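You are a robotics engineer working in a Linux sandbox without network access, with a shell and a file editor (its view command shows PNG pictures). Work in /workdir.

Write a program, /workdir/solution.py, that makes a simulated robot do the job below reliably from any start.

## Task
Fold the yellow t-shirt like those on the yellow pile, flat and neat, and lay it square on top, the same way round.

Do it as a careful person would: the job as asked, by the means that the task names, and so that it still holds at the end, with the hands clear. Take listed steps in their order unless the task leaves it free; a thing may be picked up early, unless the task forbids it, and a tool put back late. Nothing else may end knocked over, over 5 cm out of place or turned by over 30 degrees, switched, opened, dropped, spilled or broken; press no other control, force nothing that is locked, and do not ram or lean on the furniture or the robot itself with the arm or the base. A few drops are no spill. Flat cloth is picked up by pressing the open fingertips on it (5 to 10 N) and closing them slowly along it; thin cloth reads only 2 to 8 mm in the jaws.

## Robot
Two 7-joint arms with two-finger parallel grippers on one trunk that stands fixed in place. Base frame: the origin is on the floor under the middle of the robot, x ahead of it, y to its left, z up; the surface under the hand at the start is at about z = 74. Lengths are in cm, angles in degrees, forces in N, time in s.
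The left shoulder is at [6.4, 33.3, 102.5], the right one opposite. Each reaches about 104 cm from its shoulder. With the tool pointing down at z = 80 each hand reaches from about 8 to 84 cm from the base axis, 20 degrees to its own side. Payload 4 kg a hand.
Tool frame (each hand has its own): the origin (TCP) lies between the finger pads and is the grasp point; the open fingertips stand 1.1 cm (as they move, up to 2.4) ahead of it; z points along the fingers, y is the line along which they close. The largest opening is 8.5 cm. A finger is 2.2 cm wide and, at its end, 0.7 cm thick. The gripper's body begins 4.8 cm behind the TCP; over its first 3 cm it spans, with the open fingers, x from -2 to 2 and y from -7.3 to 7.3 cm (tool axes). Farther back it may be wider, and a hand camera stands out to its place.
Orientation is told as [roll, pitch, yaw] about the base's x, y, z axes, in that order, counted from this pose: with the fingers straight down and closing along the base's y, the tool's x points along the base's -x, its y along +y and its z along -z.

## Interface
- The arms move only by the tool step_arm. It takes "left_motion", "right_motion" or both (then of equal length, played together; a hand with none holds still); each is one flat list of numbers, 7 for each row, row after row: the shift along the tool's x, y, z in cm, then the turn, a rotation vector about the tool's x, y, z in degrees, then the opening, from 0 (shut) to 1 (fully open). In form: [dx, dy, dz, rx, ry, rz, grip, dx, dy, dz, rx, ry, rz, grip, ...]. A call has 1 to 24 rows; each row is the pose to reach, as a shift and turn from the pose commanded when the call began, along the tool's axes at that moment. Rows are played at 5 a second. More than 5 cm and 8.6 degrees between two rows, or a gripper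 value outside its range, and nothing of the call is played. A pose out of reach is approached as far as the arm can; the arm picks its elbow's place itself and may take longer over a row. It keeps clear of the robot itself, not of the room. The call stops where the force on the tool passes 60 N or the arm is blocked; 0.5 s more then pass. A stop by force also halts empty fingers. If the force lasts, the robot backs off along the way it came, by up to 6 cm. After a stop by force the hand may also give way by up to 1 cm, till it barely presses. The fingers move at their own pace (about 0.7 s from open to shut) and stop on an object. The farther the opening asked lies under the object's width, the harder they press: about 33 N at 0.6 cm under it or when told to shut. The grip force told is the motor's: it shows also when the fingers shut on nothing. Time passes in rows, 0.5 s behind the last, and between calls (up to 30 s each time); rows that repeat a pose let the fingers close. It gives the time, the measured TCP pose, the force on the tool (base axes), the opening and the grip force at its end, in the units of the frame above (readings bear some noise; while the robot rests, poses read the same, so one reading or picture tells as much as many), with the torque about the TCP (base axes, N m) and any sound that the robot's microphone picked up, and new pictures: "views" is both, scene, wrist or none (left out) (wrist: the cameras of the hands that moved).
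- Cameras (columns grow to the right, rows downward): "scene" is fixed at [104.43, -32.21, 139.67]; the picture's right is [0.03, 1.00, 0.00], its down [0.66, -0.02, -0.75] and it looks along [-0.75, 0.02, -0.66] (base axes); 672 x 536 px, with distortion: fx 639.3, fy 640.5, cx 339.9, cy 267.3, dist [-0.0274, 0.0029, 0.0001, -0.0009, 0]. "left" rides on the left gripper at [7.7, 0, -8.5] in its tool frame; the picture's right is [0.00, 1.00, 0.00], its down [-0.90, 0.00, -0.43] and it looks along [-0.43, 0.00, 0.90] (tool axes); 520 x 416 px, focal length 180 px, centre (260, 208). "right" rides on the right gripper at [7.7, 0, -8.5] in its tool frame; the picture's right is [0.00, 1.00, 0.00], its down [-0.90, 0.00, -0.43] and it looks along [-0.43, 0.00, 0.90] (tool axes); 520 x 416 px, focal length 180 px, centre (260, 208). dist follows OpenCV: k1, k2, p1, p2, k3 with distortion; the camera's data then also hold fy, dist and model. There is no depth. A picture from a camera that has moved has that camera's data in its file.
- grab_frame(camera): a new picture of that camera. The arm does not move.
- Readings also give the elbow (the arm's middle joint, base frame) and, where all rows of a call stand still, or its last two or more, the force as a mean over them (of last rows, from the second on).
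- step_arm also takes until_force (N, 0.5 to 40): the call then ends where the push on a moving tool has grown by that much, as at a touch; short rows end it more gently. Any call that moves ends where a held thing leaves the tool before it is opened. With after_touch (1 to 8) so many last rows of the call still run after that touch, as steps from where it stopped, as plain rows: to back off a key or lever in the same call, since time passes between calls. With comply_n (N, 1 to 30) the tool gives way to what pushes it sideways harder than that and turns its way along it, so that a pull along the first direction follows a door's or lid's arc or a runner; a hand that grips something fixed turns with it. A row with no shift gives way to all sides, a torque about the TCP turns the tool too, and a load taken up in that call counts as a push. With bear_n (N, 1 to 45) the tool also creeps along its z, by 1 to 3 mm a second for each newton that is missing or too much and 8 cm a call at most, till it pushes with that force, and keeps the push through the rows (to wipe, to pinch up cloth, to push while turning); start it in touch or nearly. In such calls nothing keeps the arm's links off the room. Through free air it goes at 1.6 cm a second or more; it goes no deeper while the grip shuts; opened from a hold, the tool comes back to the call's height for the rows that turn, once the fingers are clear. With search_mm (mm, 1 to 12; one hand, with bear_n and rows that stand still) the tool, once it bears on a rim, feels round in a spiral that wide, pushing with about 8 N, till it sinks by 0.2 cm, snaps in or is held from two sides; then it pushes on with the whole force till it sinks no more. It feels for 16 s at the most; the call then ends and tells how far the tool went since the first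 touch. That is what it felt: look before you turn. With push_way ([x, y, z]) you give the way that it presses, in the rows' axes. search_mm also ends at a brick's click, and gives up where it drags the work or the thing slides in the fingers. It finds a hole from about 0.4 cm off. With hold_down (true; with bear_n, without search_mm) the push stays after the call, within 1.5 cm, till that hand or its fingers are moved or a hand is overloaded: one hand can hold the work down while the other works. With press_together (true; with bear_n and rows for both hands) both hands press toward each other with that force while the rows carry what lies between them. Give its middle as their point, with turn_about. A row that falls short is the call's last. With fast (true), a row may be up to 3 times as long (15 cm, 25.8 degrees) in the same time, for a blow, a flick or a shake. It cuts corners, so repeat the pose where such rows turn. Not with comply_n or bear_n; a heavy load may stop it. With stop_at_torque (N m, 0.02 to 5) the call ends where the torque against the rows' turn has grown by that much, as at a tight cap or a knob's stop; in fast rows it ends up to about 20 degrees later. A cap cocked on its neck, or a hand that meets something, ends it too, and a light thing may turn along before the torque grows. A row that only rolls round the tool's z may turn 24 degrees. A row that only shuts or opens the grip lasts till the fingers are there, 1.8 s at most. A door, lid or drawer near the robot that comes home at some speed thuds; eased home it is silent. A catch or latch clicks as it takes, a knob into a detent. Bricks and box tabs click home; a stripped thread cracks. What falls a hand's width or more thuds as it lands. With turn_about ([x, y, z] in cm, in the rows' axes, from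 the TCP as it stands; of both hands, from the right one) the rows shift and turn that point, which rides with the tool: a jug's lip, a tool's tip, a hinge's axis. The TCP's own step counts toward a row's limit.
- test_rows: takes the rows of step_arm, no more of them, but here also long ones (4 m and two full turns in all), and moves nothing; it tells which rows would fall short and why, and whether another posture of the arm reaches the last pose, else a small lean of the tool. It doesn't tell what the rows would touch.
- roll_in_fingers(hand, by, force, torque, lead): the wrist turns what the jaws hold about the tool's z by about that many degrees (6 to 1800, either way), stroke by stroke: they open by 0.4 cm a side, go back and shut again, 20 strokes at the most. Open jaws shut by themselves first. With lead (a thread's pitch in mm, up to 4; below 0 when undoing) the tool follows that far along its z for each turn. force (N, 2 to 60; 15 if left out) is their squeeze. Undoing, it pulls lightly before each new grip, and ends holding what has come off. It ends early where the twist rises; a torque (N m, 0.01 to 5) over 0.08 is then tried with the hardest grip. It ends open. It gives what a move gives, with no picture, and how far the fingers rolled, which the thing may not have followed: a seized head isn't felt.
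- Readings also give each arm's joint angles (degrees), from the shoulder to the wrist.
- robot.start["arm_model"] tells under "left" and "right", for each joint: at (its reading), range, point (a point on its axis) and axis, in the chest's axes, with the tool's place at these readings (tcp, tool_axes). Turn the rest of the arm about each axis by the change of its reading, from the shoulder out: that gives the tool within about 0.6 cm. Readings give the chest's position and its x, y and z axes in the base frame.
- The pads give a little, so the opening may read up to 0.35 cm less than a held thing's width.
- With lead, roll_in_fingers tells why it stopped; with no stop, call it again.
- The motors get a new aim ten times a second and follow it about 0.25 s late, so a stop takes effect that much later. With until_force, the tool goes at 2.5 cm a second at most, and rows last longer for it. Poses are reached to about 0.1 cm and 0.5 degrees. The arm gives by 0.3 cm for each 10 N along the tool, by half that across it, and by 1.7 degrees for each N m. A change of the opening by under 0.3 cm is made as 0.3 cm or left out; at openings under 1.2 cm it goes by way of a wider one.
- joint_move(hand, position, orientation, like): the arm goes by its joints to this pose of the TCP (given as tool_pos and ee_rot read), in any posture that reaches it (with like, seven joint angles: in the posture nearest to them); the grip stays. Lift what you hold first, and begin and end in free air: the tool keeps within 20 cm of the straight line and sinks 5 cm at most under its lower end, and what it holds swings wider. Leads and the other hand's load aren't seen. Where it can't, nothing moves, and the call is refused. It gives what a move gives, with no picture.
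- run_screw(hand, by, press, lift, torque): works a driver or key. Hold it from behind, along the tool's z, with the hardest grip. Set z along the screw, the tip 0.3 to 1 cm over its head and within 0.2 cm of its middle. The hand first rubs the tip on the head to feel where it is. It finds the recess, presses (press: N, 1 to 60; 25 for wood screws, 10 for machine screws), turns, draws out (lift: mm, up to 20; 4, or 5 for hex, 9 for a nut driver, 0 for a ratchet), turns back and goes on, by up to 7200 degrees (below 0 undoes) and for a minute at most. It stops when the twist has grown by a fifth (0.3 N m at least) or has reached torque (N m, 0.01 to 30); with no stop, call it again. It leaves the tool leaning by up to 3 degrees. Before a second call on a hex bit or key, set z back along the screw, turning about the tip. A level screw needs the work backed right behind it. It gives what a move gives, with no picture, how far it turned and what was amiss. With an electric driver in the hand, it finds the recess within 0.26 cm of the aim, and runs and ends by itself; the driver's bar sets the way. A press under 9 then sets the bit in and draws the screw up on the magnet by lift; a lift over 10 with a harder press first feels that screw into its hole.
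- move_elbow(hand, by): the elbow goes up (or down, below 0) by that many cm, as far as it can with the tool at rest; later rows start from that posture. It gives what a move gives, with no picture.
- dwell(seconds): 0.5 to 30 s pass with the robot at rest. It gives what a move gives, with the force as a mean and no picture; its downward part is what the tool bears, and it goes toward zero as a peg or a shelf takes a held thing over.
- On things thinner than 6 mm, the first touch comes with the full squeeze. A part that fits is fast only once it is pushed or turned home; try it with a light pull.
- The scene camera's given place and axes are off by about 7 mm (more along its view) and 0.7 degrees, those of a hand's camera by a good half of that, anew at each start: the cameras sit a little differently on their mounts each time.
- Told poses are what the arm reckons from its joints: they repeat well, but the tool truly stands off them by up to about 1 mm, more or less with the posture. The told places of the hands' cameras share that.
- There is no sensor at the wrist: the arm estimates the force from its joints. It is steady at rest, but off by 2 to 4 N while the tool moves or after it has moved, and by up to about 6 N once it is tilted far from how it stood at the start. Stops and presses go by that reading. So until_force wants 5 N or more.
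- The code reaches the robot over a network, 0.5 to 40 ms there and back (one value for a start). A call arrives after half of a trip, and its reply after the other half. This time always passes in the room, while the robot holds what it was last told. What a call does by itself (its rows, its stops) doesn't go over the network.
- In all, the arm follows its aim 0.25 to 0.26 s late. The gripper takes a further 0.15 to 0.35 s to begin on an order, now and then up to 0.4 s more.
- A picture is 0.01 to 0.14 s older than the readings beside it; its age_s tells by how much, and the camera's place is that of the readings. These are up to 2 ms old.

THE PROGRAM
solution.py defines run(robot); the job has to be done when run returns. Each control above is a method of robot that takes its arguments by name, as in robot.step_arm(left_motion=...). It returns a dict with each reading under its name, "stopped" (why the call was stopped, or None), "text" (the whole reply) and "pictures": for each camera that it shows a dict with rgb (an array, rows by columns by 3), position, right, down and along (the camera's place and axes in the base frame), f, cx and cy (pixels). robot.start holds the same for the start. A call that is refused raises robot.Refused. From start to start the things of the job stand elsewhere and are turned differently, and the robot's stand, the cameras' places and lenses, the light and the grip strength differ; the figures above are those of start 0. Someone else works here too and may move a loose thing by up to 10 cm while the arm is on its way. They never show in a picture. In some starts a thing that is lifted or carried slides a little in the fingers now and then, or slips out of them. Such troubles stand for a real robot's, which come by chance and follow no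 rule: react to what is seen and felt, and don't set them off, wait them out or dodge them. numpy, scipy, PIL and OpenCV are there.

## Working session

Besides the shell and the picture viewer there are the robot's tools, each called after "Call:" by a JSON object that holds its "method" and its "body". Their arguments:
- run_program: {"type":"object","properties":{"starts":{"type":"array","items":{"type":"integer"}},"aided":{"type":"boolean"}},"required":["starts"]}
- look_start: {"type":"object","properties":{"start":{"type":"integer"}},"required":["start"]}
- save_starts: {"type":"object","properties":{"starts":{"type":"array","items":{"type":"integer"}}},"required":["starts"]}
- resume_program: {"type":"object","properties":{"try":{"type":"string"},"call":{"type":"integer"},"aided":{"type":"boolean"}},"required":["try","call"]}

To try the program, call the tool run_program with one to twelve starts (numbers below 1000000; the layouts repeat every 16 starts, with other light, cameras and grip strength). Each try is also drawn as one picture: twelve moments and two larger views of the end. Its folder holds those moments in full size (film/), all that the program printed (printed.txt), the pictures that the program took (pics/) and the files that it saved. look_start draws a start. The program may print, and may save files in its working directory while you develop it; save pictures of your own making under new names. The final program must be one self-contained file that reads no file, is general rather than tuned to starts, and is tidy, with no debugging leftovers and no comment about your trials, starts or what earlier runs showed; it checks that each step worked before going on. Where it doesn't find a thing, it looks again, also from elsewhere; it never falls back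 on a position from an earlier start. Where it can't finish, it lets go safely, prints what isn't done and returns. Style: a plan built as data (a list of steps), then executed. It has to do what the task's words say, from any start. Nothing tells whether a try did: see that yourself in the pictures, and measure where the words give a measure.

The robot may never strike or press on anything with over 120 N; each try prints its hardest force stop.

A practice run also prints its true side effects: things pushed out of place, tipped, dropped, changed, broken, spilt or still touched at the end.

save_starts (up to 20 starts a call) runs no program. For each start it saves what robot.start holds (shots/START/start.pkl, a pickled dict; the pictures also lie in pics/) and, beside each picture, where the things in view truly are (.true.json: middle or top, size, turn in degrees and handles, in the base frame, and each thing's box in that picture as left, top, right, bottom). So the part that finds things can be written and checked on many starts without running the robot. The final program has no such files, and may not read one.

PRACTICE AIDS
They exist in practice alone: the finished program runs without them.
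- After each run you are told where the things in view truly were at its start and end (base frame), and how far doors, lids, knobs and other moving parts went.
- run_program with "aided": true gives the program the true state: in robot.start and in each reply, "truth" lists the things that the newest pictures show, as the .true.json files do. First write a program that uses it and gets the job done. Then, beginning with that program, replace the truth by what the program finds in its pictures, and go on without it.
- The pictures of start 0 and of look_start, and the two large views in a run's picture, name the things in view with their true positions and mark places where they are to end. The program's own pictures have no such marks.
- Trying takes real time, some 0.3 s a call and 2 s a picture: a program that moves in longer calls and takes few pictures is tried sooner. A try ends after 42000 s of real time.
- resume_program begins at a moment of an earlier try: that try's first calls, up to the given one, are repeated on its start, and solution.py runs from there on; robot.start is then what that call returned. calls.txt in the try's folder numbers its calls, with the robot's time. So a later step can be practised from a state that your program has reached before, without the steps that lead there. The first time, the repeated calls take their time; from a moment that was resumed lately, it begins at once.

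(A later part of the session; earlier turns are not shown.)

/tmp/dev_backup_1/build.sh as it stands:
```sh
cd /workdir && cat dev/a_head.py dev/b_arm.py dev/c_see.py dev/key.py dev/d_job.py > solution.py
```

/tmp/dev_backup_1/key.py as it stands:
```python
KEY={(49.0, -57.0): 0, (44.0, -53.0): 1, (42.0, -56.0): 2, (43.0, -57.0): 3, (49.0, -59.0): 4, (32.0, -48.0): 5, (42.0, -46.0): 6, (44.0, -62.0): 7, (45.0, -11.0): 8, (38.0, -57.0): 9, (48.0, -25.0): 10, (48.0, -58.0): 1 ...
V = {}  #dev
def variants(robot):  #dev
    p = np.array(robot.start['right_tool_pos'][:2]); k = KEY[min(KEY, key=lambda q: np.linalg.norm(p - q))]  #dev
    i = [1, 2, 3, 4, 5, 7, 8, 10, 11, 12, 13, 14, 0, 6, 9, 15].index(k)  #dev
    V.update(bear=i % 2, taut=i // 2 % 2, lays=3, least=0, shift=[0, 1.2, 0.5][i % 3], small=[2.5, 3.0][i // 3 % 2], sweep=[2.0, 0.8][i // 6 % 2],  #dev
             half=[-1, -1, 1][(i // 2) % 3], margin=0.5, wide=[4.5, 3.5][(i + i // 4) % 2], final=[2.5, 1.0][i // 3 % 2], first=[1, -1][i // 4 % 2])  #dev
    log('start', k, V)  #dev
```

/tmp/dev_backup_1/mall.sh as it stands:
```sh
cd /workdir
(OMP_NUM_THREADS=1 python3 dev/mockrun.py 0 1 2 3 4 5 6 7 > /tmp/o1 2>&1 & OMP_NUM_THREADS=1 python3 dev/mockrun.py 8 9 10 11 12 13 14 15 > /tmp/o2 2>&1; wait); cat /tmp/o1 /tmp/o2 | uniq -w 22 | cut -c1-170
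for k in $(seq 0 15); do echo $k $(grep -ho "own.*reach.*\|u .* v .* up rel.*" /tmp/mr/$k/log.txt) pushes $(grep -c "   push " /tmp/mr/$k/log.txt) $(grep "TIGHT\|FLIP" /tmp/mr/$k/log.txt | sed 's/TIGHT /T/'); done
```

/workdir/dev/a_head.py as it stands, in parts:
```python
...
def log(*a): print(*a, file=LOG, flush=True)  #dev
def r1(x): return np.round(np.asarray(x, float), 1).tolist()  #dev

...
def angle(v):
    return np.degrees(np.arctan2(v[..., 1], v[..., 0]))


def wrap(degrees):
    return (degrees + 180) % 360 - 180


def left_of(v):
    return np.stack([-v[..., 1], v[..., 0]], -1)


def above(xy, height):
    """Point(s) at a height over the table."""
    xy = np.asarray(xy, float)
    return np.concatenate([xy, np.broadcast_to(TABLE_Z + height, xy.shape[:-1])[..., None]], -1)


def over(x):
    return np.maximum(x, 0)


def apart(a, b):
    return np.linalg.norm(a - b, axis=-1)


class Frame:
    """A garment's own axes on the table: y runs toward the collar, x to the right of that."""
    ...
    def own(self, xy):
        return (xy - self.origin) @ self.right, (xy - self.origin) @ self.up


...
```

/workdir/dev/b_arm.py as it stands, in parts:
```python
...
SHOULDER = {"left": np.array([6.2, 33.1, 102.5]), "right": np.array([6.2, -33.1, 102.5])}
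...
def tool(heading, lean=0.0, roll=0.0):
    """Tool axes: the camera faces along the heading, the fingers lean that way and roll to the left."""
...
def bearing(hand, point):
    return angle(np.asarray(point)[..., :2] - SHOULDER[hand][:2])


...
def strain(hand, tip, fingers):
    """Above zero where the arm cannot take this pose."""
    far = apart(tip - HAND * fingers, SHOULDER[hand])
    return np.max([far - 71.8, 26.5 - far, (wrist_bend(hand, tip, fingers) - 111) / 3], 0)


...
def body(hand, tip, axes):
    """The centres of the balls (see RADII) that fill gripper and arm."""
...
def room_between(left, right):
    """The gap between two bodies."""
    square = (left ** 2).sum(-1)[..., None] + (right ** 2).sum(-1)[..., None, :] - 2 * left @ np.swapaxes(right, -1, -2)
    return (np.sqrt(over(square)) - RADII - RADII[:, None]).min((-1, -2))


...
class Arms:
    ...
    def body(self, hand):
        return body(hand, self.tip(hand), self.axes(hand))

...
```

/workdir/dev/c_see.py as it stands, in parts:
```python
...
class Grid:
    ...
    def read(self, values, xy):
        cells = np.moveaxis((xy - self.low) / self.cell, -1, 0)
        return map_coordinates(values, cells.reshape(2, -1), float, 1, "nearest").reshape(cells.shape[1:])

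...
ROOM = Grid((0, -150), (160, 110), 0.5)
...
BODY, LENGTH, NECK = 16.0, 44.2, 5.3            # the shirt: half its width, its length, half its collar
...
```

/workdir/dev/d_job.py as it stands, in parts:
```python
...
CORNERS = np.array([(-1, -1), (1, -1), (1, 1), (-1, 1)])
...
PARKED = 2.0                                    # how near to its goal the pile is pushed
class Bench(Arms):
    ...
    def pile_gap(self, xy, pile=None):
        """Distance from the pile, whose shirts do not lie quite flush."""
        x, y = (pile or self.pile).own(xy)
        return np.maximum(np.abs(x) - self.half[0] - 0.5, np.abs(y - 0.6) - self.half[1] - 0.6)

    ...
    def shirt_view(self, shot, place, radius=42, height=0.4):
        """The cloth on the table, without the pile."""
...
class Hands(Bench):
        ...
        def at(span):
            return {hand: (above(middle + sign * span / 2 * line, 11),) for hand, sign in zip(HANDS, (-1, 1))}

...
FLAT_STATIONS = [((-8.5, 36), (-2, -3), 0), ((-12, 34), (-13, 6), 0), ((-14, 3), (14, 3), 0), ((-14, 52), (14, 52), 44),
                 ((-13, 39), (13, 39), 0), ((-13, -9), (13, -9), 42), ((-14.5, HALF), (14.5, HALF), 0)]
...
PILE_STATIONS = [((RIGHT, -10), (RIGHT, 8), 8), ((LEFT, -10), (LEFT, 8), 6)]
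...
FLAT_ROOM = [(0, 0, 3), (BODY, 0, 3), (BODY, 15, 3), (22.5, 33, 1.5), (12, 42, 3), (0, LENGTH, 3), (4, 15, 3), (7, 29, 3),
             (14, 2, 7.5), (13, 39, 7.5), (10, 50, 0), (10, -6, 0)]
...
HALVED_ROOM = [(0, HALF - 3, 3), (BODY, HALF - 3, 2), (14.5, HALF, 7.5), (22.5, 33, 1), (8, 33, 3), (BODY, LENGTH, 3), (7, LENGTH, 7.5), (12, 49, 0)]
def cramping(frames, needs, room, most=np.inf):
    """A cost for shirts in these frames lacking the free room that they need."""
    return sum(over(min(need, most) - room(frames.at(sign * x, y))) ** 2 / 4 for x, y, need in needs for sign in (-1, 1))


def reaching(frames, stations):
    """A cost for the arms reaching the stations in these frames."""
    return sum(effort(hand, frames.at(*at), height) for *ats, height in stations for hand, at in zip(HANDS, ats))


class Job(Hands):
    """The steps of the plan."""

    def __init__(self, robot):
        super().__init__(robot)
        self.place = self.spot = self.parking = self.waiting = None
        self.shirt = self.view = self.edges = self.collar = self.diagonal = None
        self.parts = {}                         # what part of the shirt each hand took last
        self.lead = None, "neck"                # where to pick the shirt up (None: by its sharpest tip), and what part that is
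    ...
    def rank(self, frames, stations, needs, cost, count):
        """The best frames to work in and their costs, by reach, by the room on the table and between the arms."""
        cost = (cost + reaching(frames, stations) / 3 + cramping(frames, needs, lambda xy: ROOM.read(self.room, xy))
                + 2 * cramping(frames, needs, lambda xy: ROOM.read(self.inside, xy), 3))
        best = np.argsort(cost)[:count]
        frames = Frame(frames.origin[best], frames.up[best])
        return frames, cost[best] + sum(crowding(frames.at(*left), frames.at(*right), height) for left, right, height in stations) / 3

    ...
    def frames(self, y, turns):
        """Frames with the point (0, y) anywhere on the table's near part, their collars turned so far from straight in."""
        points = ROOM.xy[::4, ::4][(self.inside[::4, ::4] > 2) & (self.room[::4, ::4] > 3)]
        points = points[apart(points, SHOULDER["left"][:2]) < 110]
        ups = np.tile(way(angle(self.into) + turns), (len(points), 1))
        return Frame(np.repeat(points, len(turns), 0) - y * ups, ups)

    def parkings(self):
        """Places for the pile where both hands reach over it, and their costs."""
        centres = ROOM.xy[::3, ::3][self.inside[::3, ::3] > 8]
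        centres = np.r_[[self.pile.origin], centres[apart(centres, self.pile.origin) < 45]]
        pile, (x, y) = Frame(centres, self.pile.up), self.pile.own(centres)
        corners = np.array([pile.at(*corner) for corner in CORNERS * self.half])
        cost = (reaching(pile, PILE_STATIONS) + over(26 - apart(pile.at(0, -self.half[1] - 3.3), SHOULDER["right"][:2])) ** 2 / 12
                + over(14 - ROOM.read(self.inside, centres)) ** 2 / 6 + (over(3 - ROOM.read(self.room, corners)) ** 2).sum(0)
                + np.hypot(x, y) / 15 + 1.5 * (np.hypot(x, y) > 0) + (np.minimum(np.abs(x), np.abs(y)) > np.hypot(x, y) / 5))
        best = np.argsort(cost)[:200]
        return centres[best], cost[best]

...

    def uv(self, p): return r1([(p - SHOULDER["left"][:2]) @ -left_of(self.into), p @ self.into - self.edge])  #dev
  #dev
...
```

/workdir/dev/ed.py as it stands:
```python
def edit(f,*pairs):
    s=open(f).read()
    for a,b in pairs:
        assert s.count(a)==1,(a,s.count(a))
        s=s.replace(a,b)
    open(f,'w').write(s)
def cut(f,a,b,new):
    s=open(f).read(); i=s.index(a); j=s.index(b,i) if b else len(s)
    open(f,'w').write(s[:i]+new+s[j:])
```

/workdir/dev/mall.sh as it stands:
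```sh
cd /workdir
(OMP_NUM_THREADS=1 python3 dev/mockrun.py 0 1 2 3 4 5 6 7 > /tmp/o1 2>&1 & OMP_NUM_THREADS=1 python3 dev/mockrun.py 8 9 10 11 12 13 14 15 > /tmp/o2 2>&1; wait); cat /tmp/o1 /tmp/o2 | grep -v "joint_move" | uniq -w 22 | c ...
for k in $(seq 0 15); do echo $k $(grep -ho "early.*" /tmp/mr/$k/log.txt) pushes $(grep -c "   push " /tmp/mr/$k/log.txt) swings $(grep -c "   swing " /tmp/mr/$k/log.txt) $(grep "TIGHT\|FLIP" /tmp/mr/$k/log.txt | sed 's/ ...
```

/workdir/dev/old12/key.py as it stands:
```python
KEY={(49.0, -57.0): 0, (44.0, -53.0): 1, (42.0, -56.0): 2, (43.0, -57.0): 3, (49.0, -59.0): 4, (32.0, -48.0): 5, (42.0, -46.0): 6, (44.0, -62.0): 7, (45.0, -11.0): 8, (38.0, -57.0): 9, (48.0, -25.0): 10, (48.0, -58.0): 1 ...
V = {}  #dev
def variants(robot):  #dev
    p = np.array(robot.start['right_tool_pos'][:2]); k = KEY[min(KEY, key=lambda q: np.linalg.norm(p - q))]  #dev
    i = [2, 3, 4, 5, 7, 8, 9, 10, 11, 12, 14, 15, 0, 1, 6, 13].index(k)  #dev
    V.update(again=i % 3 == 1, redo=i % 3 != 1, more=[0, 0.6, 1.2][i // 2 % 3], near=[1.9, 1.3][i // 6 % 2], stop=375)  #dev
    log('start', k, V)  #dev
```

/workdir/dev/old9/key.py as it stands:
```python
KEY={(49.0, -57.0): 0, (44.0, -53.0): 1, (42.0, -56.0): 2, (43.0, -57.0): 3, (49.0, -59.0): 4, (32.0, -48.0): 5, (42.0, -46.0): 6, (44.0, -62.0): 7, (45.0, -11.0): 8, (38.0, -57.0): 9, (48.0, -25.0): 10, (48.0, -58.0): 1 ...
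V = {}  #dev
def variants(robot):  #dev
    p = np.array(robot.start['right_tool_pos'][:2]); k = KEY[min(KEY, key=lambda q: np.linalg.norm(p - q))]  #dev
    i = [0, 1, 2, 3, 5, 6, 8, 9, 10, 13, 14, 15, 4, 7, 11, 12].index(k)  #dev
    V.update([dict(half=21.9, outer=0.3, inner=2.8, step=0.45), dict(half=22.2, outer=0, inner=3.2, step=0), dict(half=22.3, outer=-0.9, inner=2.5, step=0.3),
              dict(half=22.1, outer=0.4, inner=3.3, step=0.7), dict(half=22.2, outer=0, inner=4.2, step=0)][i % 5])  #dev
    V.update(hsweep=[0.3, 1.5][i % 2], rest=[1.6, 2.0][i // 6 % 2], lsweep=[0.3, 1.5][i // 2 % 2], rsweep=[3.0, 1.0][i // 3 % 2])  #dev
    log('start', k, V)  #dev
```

```bash
cd /workdir; python3 - <<'E'
exec(open('dev/ed.py').read())
f='dev/d_job.py'
cut(f,'    def parkings(self):','    def uv(self','''    def pile_places(self):
        """Places to which the pile can be pushed, its own first, and their costs."""
        centres = ROOM.xy[::4, ::4][self.inside[::4, ::4] > 8]
        piles = Frame(np.r_[[self.pile.origin], centres[apart(centres, self.pile.origin) < 45]], self.pile.up)
        corners = np.array([piles.at(*corner) for corner in CORNERS * self.half])
        cost = (over(26 - apart(piles.at(0, -self.half[1] - 3.3), SHOULDER["right"][:2])) ** 2 / 12
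                + over(14 - ROOM.read(self.inside, piles.origin)) ** 2 / 6 + (over(3 - ROOM.read(self.room, corners)) ** 2).sum(0))
        return piles, np.r_[0, cost[1:]] + pushing(self.pile, piles.origin)

    def choose_places(self):
        """Chooses where the pile takes the shirt, where the shirt is spread, and where the pile waits meanwhile."""
        self.view = self.shirt_view(self.shots[-1], self.pile.origin + 25 * left_of(self.into), 60, 1.5)
        self.place = self.view.centre
        piles, cost = self.pile_places()
        beside = Frame(piles.origin + 35 * left_of(self.into) - 28 * self.into, self.into)
        self.parking = piles.origin[np.argmin(cost + reaching(piles, PILE_STATIONS) + twisting(piles, PILE_STATIONS)
                                              + cramping(beside, HALVED_ROOM, lambda xy: ROOM.read(self.room, xy)) / 4)]
        spots, spot_cost = self.rank(self.frames(LENGTH / 2, np.arange(0, 151, 5)), FLAT_STATIONS, FLAT_ROOM, 0, 600)
        cost = (spot_cost[:, None] + cost + pushing(Frame(self.parking, self.pile.up), piles.origin)
                + cramping(spots, FLAT_ROOM, lambda xy: self.pile_gap(xy[:, None], piles))
                + over(2 - self.pile_gap(self.view.rim[::6, None], piles).min(0)) ** 2 / 2 * (cost > 0))
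        spot, waiting = np.unravel_index(np.argmin(cost), cost.shape)
        self.spot, self.waiting = Frame(spots.origin[spot], spots.up[spot]), piles.origin[waiting]
        log(f'   PLACES spot {self.uv(self.spot.at(0, 22))} up {wrap(angle(self.spot.up) - angle(self.into)):.0f} cost {spot_cost[spot]:.1f} {cost.min():.1f}; pile {self.uv(self.pile.origin)} up {wrap(angle(self.pile.up) - angle(self.into)):.0f} waits {self.uv(self.waiting)} parks {self.uv(self.parking)} own {r1(self.pile.own(self.parking))}')  #dev

''')
edit(f,('''class Job(Hands):''','''def twisting(frames, stations):
    """A cost for the left hand not finding reach or room at the stations if it faces about along the frames' axis."""
    cost, up = 0, angle(frames.up)
    for left, right, height in stations:
        left, right = above(frames.at(*left), height), above(frames.at(*right), height)
        axes = tool(up + wrap(bearing("left", left) - up).clip(-15, 15), np.arange(20, 51, 10)[:, None])
        gap = room_between(body("left", left, axes), body("right", right, tool(up)))
        cost = cost + (over(strain("left", left, axes[..., 2])) + over(7 - gap)).min(0) / 2
    return cost


def pushing(pile, ends):
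    """A cost for pushing a pile to these places, which takes two strokes unless they lie along its axes."""
    x, y = np.abs(pile.own(ends))
    far = np.hypot(x, y)
    return (far > PARKED) * (1 + far / 20 + 0.7 * (np.minimum(x, y) > far / 5))


class Job(Hands):'''))
E
sed -i 's/grep -ho "early.\*"/grep -ho "waits.*"/' dev/mall.sh; bash dev/build.sh; bash dev/mall.sh | grep -v "^The shirt"; for k in $(seq 0 15); do grep -h "PLACES\|HALVED at\|SETBACK" /tmp/mr/$k/log.txt | cut -c1-170; grep "pinch" /tmp/mr/$k/log.txt | tail -4 | awk '{printf "%s %s/%s  ", $2,$8,$10}'; grep -A2 "laid" /tmp/mr/$k/log.txt | tail -7 | grep -v "^--" | awk '/laid/{printf "| turn %s ",$4} /head/{printf "%s%s/%s/%s ",$1,$6,$8,$10}'; echo; done
```

```text
0 time 186 calls 150 short 0 gap 16 {}
1 time 259 calls 187 short 0 gap 18 {}
2 time 226 calls 171 short 0 gap 17 {}
3 time 261 calls 187 short 0 gap 17 {}
4 time 296 calls 203 short 0 gap 16 {}
5 time 248 calls 182 short 0 gap 17 {}
6 time 222 calls 168 short 0 gap 17 {}
7 time 256 calls 186 short 0 gap 18 {}
Could not bring the pile in reach of both hands: there is no room for the fingers beside the pile.
8 time 303 calls 221 short 0 gap 17 {}
9 time 275 calls 189 short 0 gap 17 {}
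Could not spread the shirt: the shirt does not come to lie flat.
Could not see how the shirt lies: the shirt does not come to lie flat.
10 time 327 calls 233 short 0 gap 16 {}
11 time 248 calls 184 short 0 gap 18 {}
12 time 282 calls 200 short 0 gap 17 {}
13 time 287 calls 200 short 0 gap 16 {}
14 time 236 calls 170 short 0 gap 16 {}
15 time 257 calls 180 short 0 gap 16 {}
0 waits [36.9, 20.1] parks [37.7, 18.8] own [1.1, -0.9] pushes 0 swings 0
1 waits [48.5, 30.9] parks [31.4, 14.1] own [-15.0, -19.7] pushes 4 swings 1
2 waits [47.0, 25.6] parks [38.4, 14.4] own [-0.6, -15.6] pushes 2 swings 2
3 waits [42.8, 33.7] parks [31.4, 14.0] own [-9.5, -22.5] pushes 4 swings 1
4 waits [50.9, 34.5] parks [27.0, 15.9] own [-27.1, -15.5] pushes 4 swings 2
5 waits [45.3, 23.5] parks [28.5, 12.1] own [-20.9, -2.6] pushes 2 swings 0
6 waits [36.6, 29.6] parks [23.8, 25.6] own [-12.1, -1.5] pushes 2 swings 0
7 waits [48.4, 22.9] parks [34.2, 14.5] own [-11.5, -13.4] pushes 4 swings 0
8 waits [62.0, 52.6] parks [39.7, 18.8] own [-15.8, -1.5] pushes 24 swings 1
9 waits [56.5, 34.4] parks [28.4, 14.3] own [-29.4, -19.6] pushes 4 swings 1
10 waits [82.6, 17.9] parks [58.5, 19.7] own [-22.3, -4.3] pushes 2 swings 2
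11 waits [46.2, 27.6] parks [34.9, 13.5] own [-2.5, -19.0] pushes 2 swings 2
12 waits [42.8, 29.5] parks [30.0, 14.1] own [-12.2, -18.0] pushes 4 swings 1
13 waits [43.3, 33.7] parks [25.0, 15.3] own [-21.1, -17.4] pushes 4 swings 1
14 waits [58.9, 23.0] parks [30.6, 11.7] own [-31.4, 4.2] pushes 2 swings 0
15 waits [31.7, 51.5] parks [13.0, 16.3] own [3.6, -19.2] pushes 3 swings 1 T121 2.8 T123 3.3
   PLACES spot [-0.4, 23.0] up 80 cost 1.4 1.4; pile [36.9, 20.1] up -18 waits [36.9, 20.1] parks [37.7, 18.8] own [1.1, -0.9]
   HALVED at [-0.5, 20.2] up 25
left -21/40  right -20/10  left -63/28  right -63/-2  | turn -43 l:-64/29/15 r:-63/0/0 | turn -0 l:-63/30/0 r:-63/-2/0 
   PLACES spot [6.1, 22.7] up 80 cost 1.2 4.1; pile [49.6, 30.7] up -10 waits [48.5, 30.9] parks [31.4, 14.1] own [-15.0, -19.7]
   HALVED at [-4.0, 18.6] up 15
left -30/30  right -30/2  left -55/30  right -55/0  | turn -26 l:-55/29/15 r:-55/-2/0 | turn 0 l:-55/30/0 r:-55/-2/0 
   PLACES spot [7.5, 26.0] up 85 cost 1.5 3.2; pile [47.6, 27.1] up -33 waits [47.0, 25.6] parks [38.4, 14.4] own [-0.6, -15.6]
   HALVED at [-2.5, 19.0] up 20
left -29/40  right -25/4  left -78/30  right -78/0  | turn -53 l:-83/30/-0 r:-78/-2/0 | turn -0 l:-78/30/0 r:-78/-2/0 
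   PLACES spot [3.2, 22.7] up 85 cost 1.4 4.2; pile [43.3, 35.3] up -6 waits [42.8, 33.7] parks [31.4, 14.0] own [-9.5, -22.5]
   HALVED at [-4.0, 18.5] up 15
left -39/30  right -29/2  left -51/30  right -51/0  | turn -22 l:-61/29/15 r:-51/-2/0 | turn -0 l:-51/30/0 r:-51/-2/-0 
   PLACES spot [5.8, 22.8] up 80 cost 1.9 5.1; pile [51.8, 34.9] up 8 waits [50.9, 34.5] parks [27.0, 15.9] own [-27.1, -15.5]
   HALVED at [-8.4, 19.8] up 30
left -37/40  right -15/16  left -41/22  right -38/0  | turn -22 l:-58/31/15 r:-37/-2/0 | turn -0 l:-41/29/15 r:-38/-2/0 
   PLACES spot [7.2, 24.6] up 90 cost 2.0 4.0; pile [45.8, 23.9] up 27 waits [45.3, 23.5] parks [28.5, 12.1] own [-20.9, -2.6]
   HALVED at [-1.3, 21.7] up 60
left -49/54  right 14/16  left -66/30  right -18/-2  | turn -32 l:-81/40/-0 r:-17/-2/-0 | turn 1 l:-65/30/0 r:-17/0/0 
   PLACES spot [-3.0, 24.7] up 90 cost 1.9 3.6; pile [35.4, 29.2] up 10 waits [36.6, 29.6] parks [23.8, 25.6] own [-12.1, -1.5]
   HALVED at [-8.9, 16.3] up 10
left -74/40  right -34/4  left -34/40  right -34/10  | turn 2 l:-72/44/0 r:-32/0/0 | turn -0 l:-34/29/15 r:-34/-2/0 
   PLACES spot [3.3, 23.2] up 85 cost 2.0 4.5; pile [49.2, 23.8] up -18 waits [48.4, 22.9] parks [34.2, 14.5] own [-11.5, -13.4]
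   HALVED at [-2.5, 20.5] up 30
left -39/40  right -14/14  left -62/30  right -62/0  | turn -46 l:-86/32/-0 r:-61/-2/-0 | turn 0 l:-62/30/0 r:-62/-2/0 
   PLACES spot [51.8, 24.7] up 70 cost 3.7 10.1; pile [55.5, 19.9] up -1 waits [62.0, 52.6] parks [39.7, 18.8] own [-15.8, -1.5]
   HALVED at [5.7, 21.1] up -30
   SETBACK there is no room for the fingers beside the pile
   SETBACK there is no room for the fingers beside the pile
   SETBACK there is no room for the fingers beside the pile
   SETBACK there is no room for the fingers beside the pile
   SETBACK there is no room for the fingers beside the pile
   SETBACK there is no room for the fingers beside the pile
   SETBACK there is no room for the fingers beside the pile
   SETBACK there is no room for the fingers beside the pile
   SETBACK there is no room for the fingers beside the pile
   SETBACK there is no room for the fingers beside the pile
   SETBACK there is no room for the fingers beside the pile
left -43/30  right -20/20  left 15/40  right 15/30  | turn -0 l:-43/30/0 r:-20/20/-0 | turn -103 l:-79/0/0 r:-43/0/-15 
   PLACES spot [5.8, 22.6] up 80 cost 1.9 5.3; pile [57.3, 34.6] up 1 waits [56.5, 34.4] parks [28.4, 14.3] own [-29.4, -19.6]
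   HALVED at [-7.0, 21.1] up 35
left -38/42  right -10/18  left -44/30  right -44/0  | turn -32 l:-70/29/15 r:-42/-12/-0 | turn 0 l:-44/29/15 r:-44/-2/-0 
   PLACES spot [44.6, 23.6] up 75 cost 4.8 7.0; pile [81.2, 18.3] up -15 waits [82.6, 17.9] parks [58.5, 19.7] own [-22.3, -4.3]
   SETBACK the shirt does not come to lie flat
   SETBACK the shirt does not come to lie flat
   HALVED at [22.5, 19.4] up -20
left -27/40  right 5/14  left -12/40  right -15/10  | turn 3 l:-24/50/-0 r:8/10/0 | turn 0 l:-11/50/-0 r:-15/10/0 
   PLACES spot [5.3, 23.4] up 80 cost 1.1 3.0; pile [46.3, 28.9] up -29 waits [46.2, 27.6] parks [34.9, 13.5] own [-2.5, -19.0]
   HALVED at [-1.9, 22.0] up 25
left -29/40  right -20/10  left -74/30  right -74/0  | turn -53 l:-82/30/0 r:-74/-2/0 | turn 0 l:-74/30/-0 r:-74/-2/0 
   PLACES spot [4.7, 22.8] up 85 cost 1.8 4.5; pile [43.9, 30.8] up -6 waits [42.8, 29.5] parks [30.0, 14.1] own [-12.2, -18.0]
   HALVED at [-5.3, 21.5] up 35
left -38/42  right -9/18  left -50/30  right -50/0  | turn -39 l:-77/30/0 r:-48/-2/0 | turn 0 l:-50/30/0 r:-50/-2/0 
   PLACES spot [3.8, 22.3] up 80 cost 1.0 4.0; pile [44.8, 34.1] up 4 waits [43.3, 33.7] parks [25.0, 15.3] own [-21.1, -17.4]
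   HALVED at [-10.4, 19.5] up 20
left -24/40  right -25/10  left -41/30  right -41/-2  | turn -16 l:-41/29/15 r:-41/0/0 | turn -0 l:-41/30/0 r:-41/-2/0 
   PLACES spot [8.1, 23.0] up 85 cost 2.1 4.7; pile [60.2, 22.9] up 28 waits [58.9, 23.0] parks [30.6, 11.7] own [-31.4, 4.2]
   HALVED at [-1.9, 21.6] up 50
left -50/54  right 14/18  left -66/30  right -17/-2  | turn -32 l:-82/40/0 r:-18/-2/0 | turn 1 l:-65/30/0 r:-16/0/0 
   PLACES spot [4.6, 22.1] up 80 cost 1.0 6.1; pile [20.0, 34.6] up -32 waits [31.7, 51.5] parks [13.0, 16.3] own [3.6, -19.2]
   HALVED at [-20.9, 22.3] up 35
left -18/40  right 25/36  left -76/22  right -76/-12  | turn -70 l:-88/40/0 r:-45/0/0 | turn 0 l:-76/40/0 r:-76/0/0 
```

```bash
cd /workdir; ls; ls dev; cat dev/build.sh; wc -l dev/*.py; cat dev/key.py
```

```text
dev
pics
runs
shots
solution.py
start0
a_head.py
ann.py
ann2.py
b_arm.py
base.py
brief.sh
build.sh
c_see.py
d_job.py
d_job9.py
e2.py
e3.py
e4.py
ed.py
key.py
lay16.py
lib.py
load.py
mall.sh
mh.sh
mock.py
mockrun.py
old
old12
old5
old6
old9
ortho.py
see.py
sheet.py
sheet2.py
sol9.py
strip.py
t1.py
topmap.py
vs.py
world.py
cd /workdir && cat dev/a_head.py dev/b_arm.py dev/c_see.py dev/key.py dev/d_job.py > solution.py
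    71 dev/a_head.py
    17 dev/ann.py
    19 dev/ann2.py
   365 dev/b_arm.py
    97 dev/base.py
   255 dev/c_see.py
   834 dev/d_job.py
   691 dev/d_job9.py
    47 dev/e2.py
   244 dev/e3.py
    60 dev/e4.py
     9 dev/ed.py
     6 dev/key.py
    16 dev/lay16.py
    68 dev/lib.py
    17 dev/load.py
   105 dev/mock.py
    12 dev/mockrun.py
    15 dev/ortho.py
    52 dev/see.py
    12 dev/sheet.py
    10 dev/sheet2.py
  1332 dev/sol9.py
    22 dev/strip.py
    15 dev/t1.py
    32 dev/topmap.py
    14 dev/vs.py
   103 dev/world.py
  4540 total
KEY = {(47.76, -58.13): 0, (37.4, -55.98): 1, (37.13, -57.29): 2, (47.6, -58.26): 3, (37.94, -54.07): 4, (47.9, -53.13): 5, (44.58, -11.33): 6, (41.23, -44.64): 7, (47.33, -26.71): 8, (43.37, -46.7): 9, (49.07, -53.36): 10, (46.8, -33.68): 11}  #dev
V = {}  #dev
def variants(robot):  #dev
    p = np.array(robot.start['right_tool_pos'][:2]); i = min(KEY.items(), key=lambda q: np.linalg.norm(p - q[0]), default=(0, 0))[1]  #dev
    V.update(stroke=[0.3, 1.5][i % 2], open=[3.0, 3.8][i // 2 % 2], path=[[(13, 13.8), (7.3, 9.3)], [(9, 11.8), (7, 9)]][i % 3 == 2], near=[0.9, 1.4][i // 6 % 2], stop=300)  #dev
    log('start', i, V)  #dev
```

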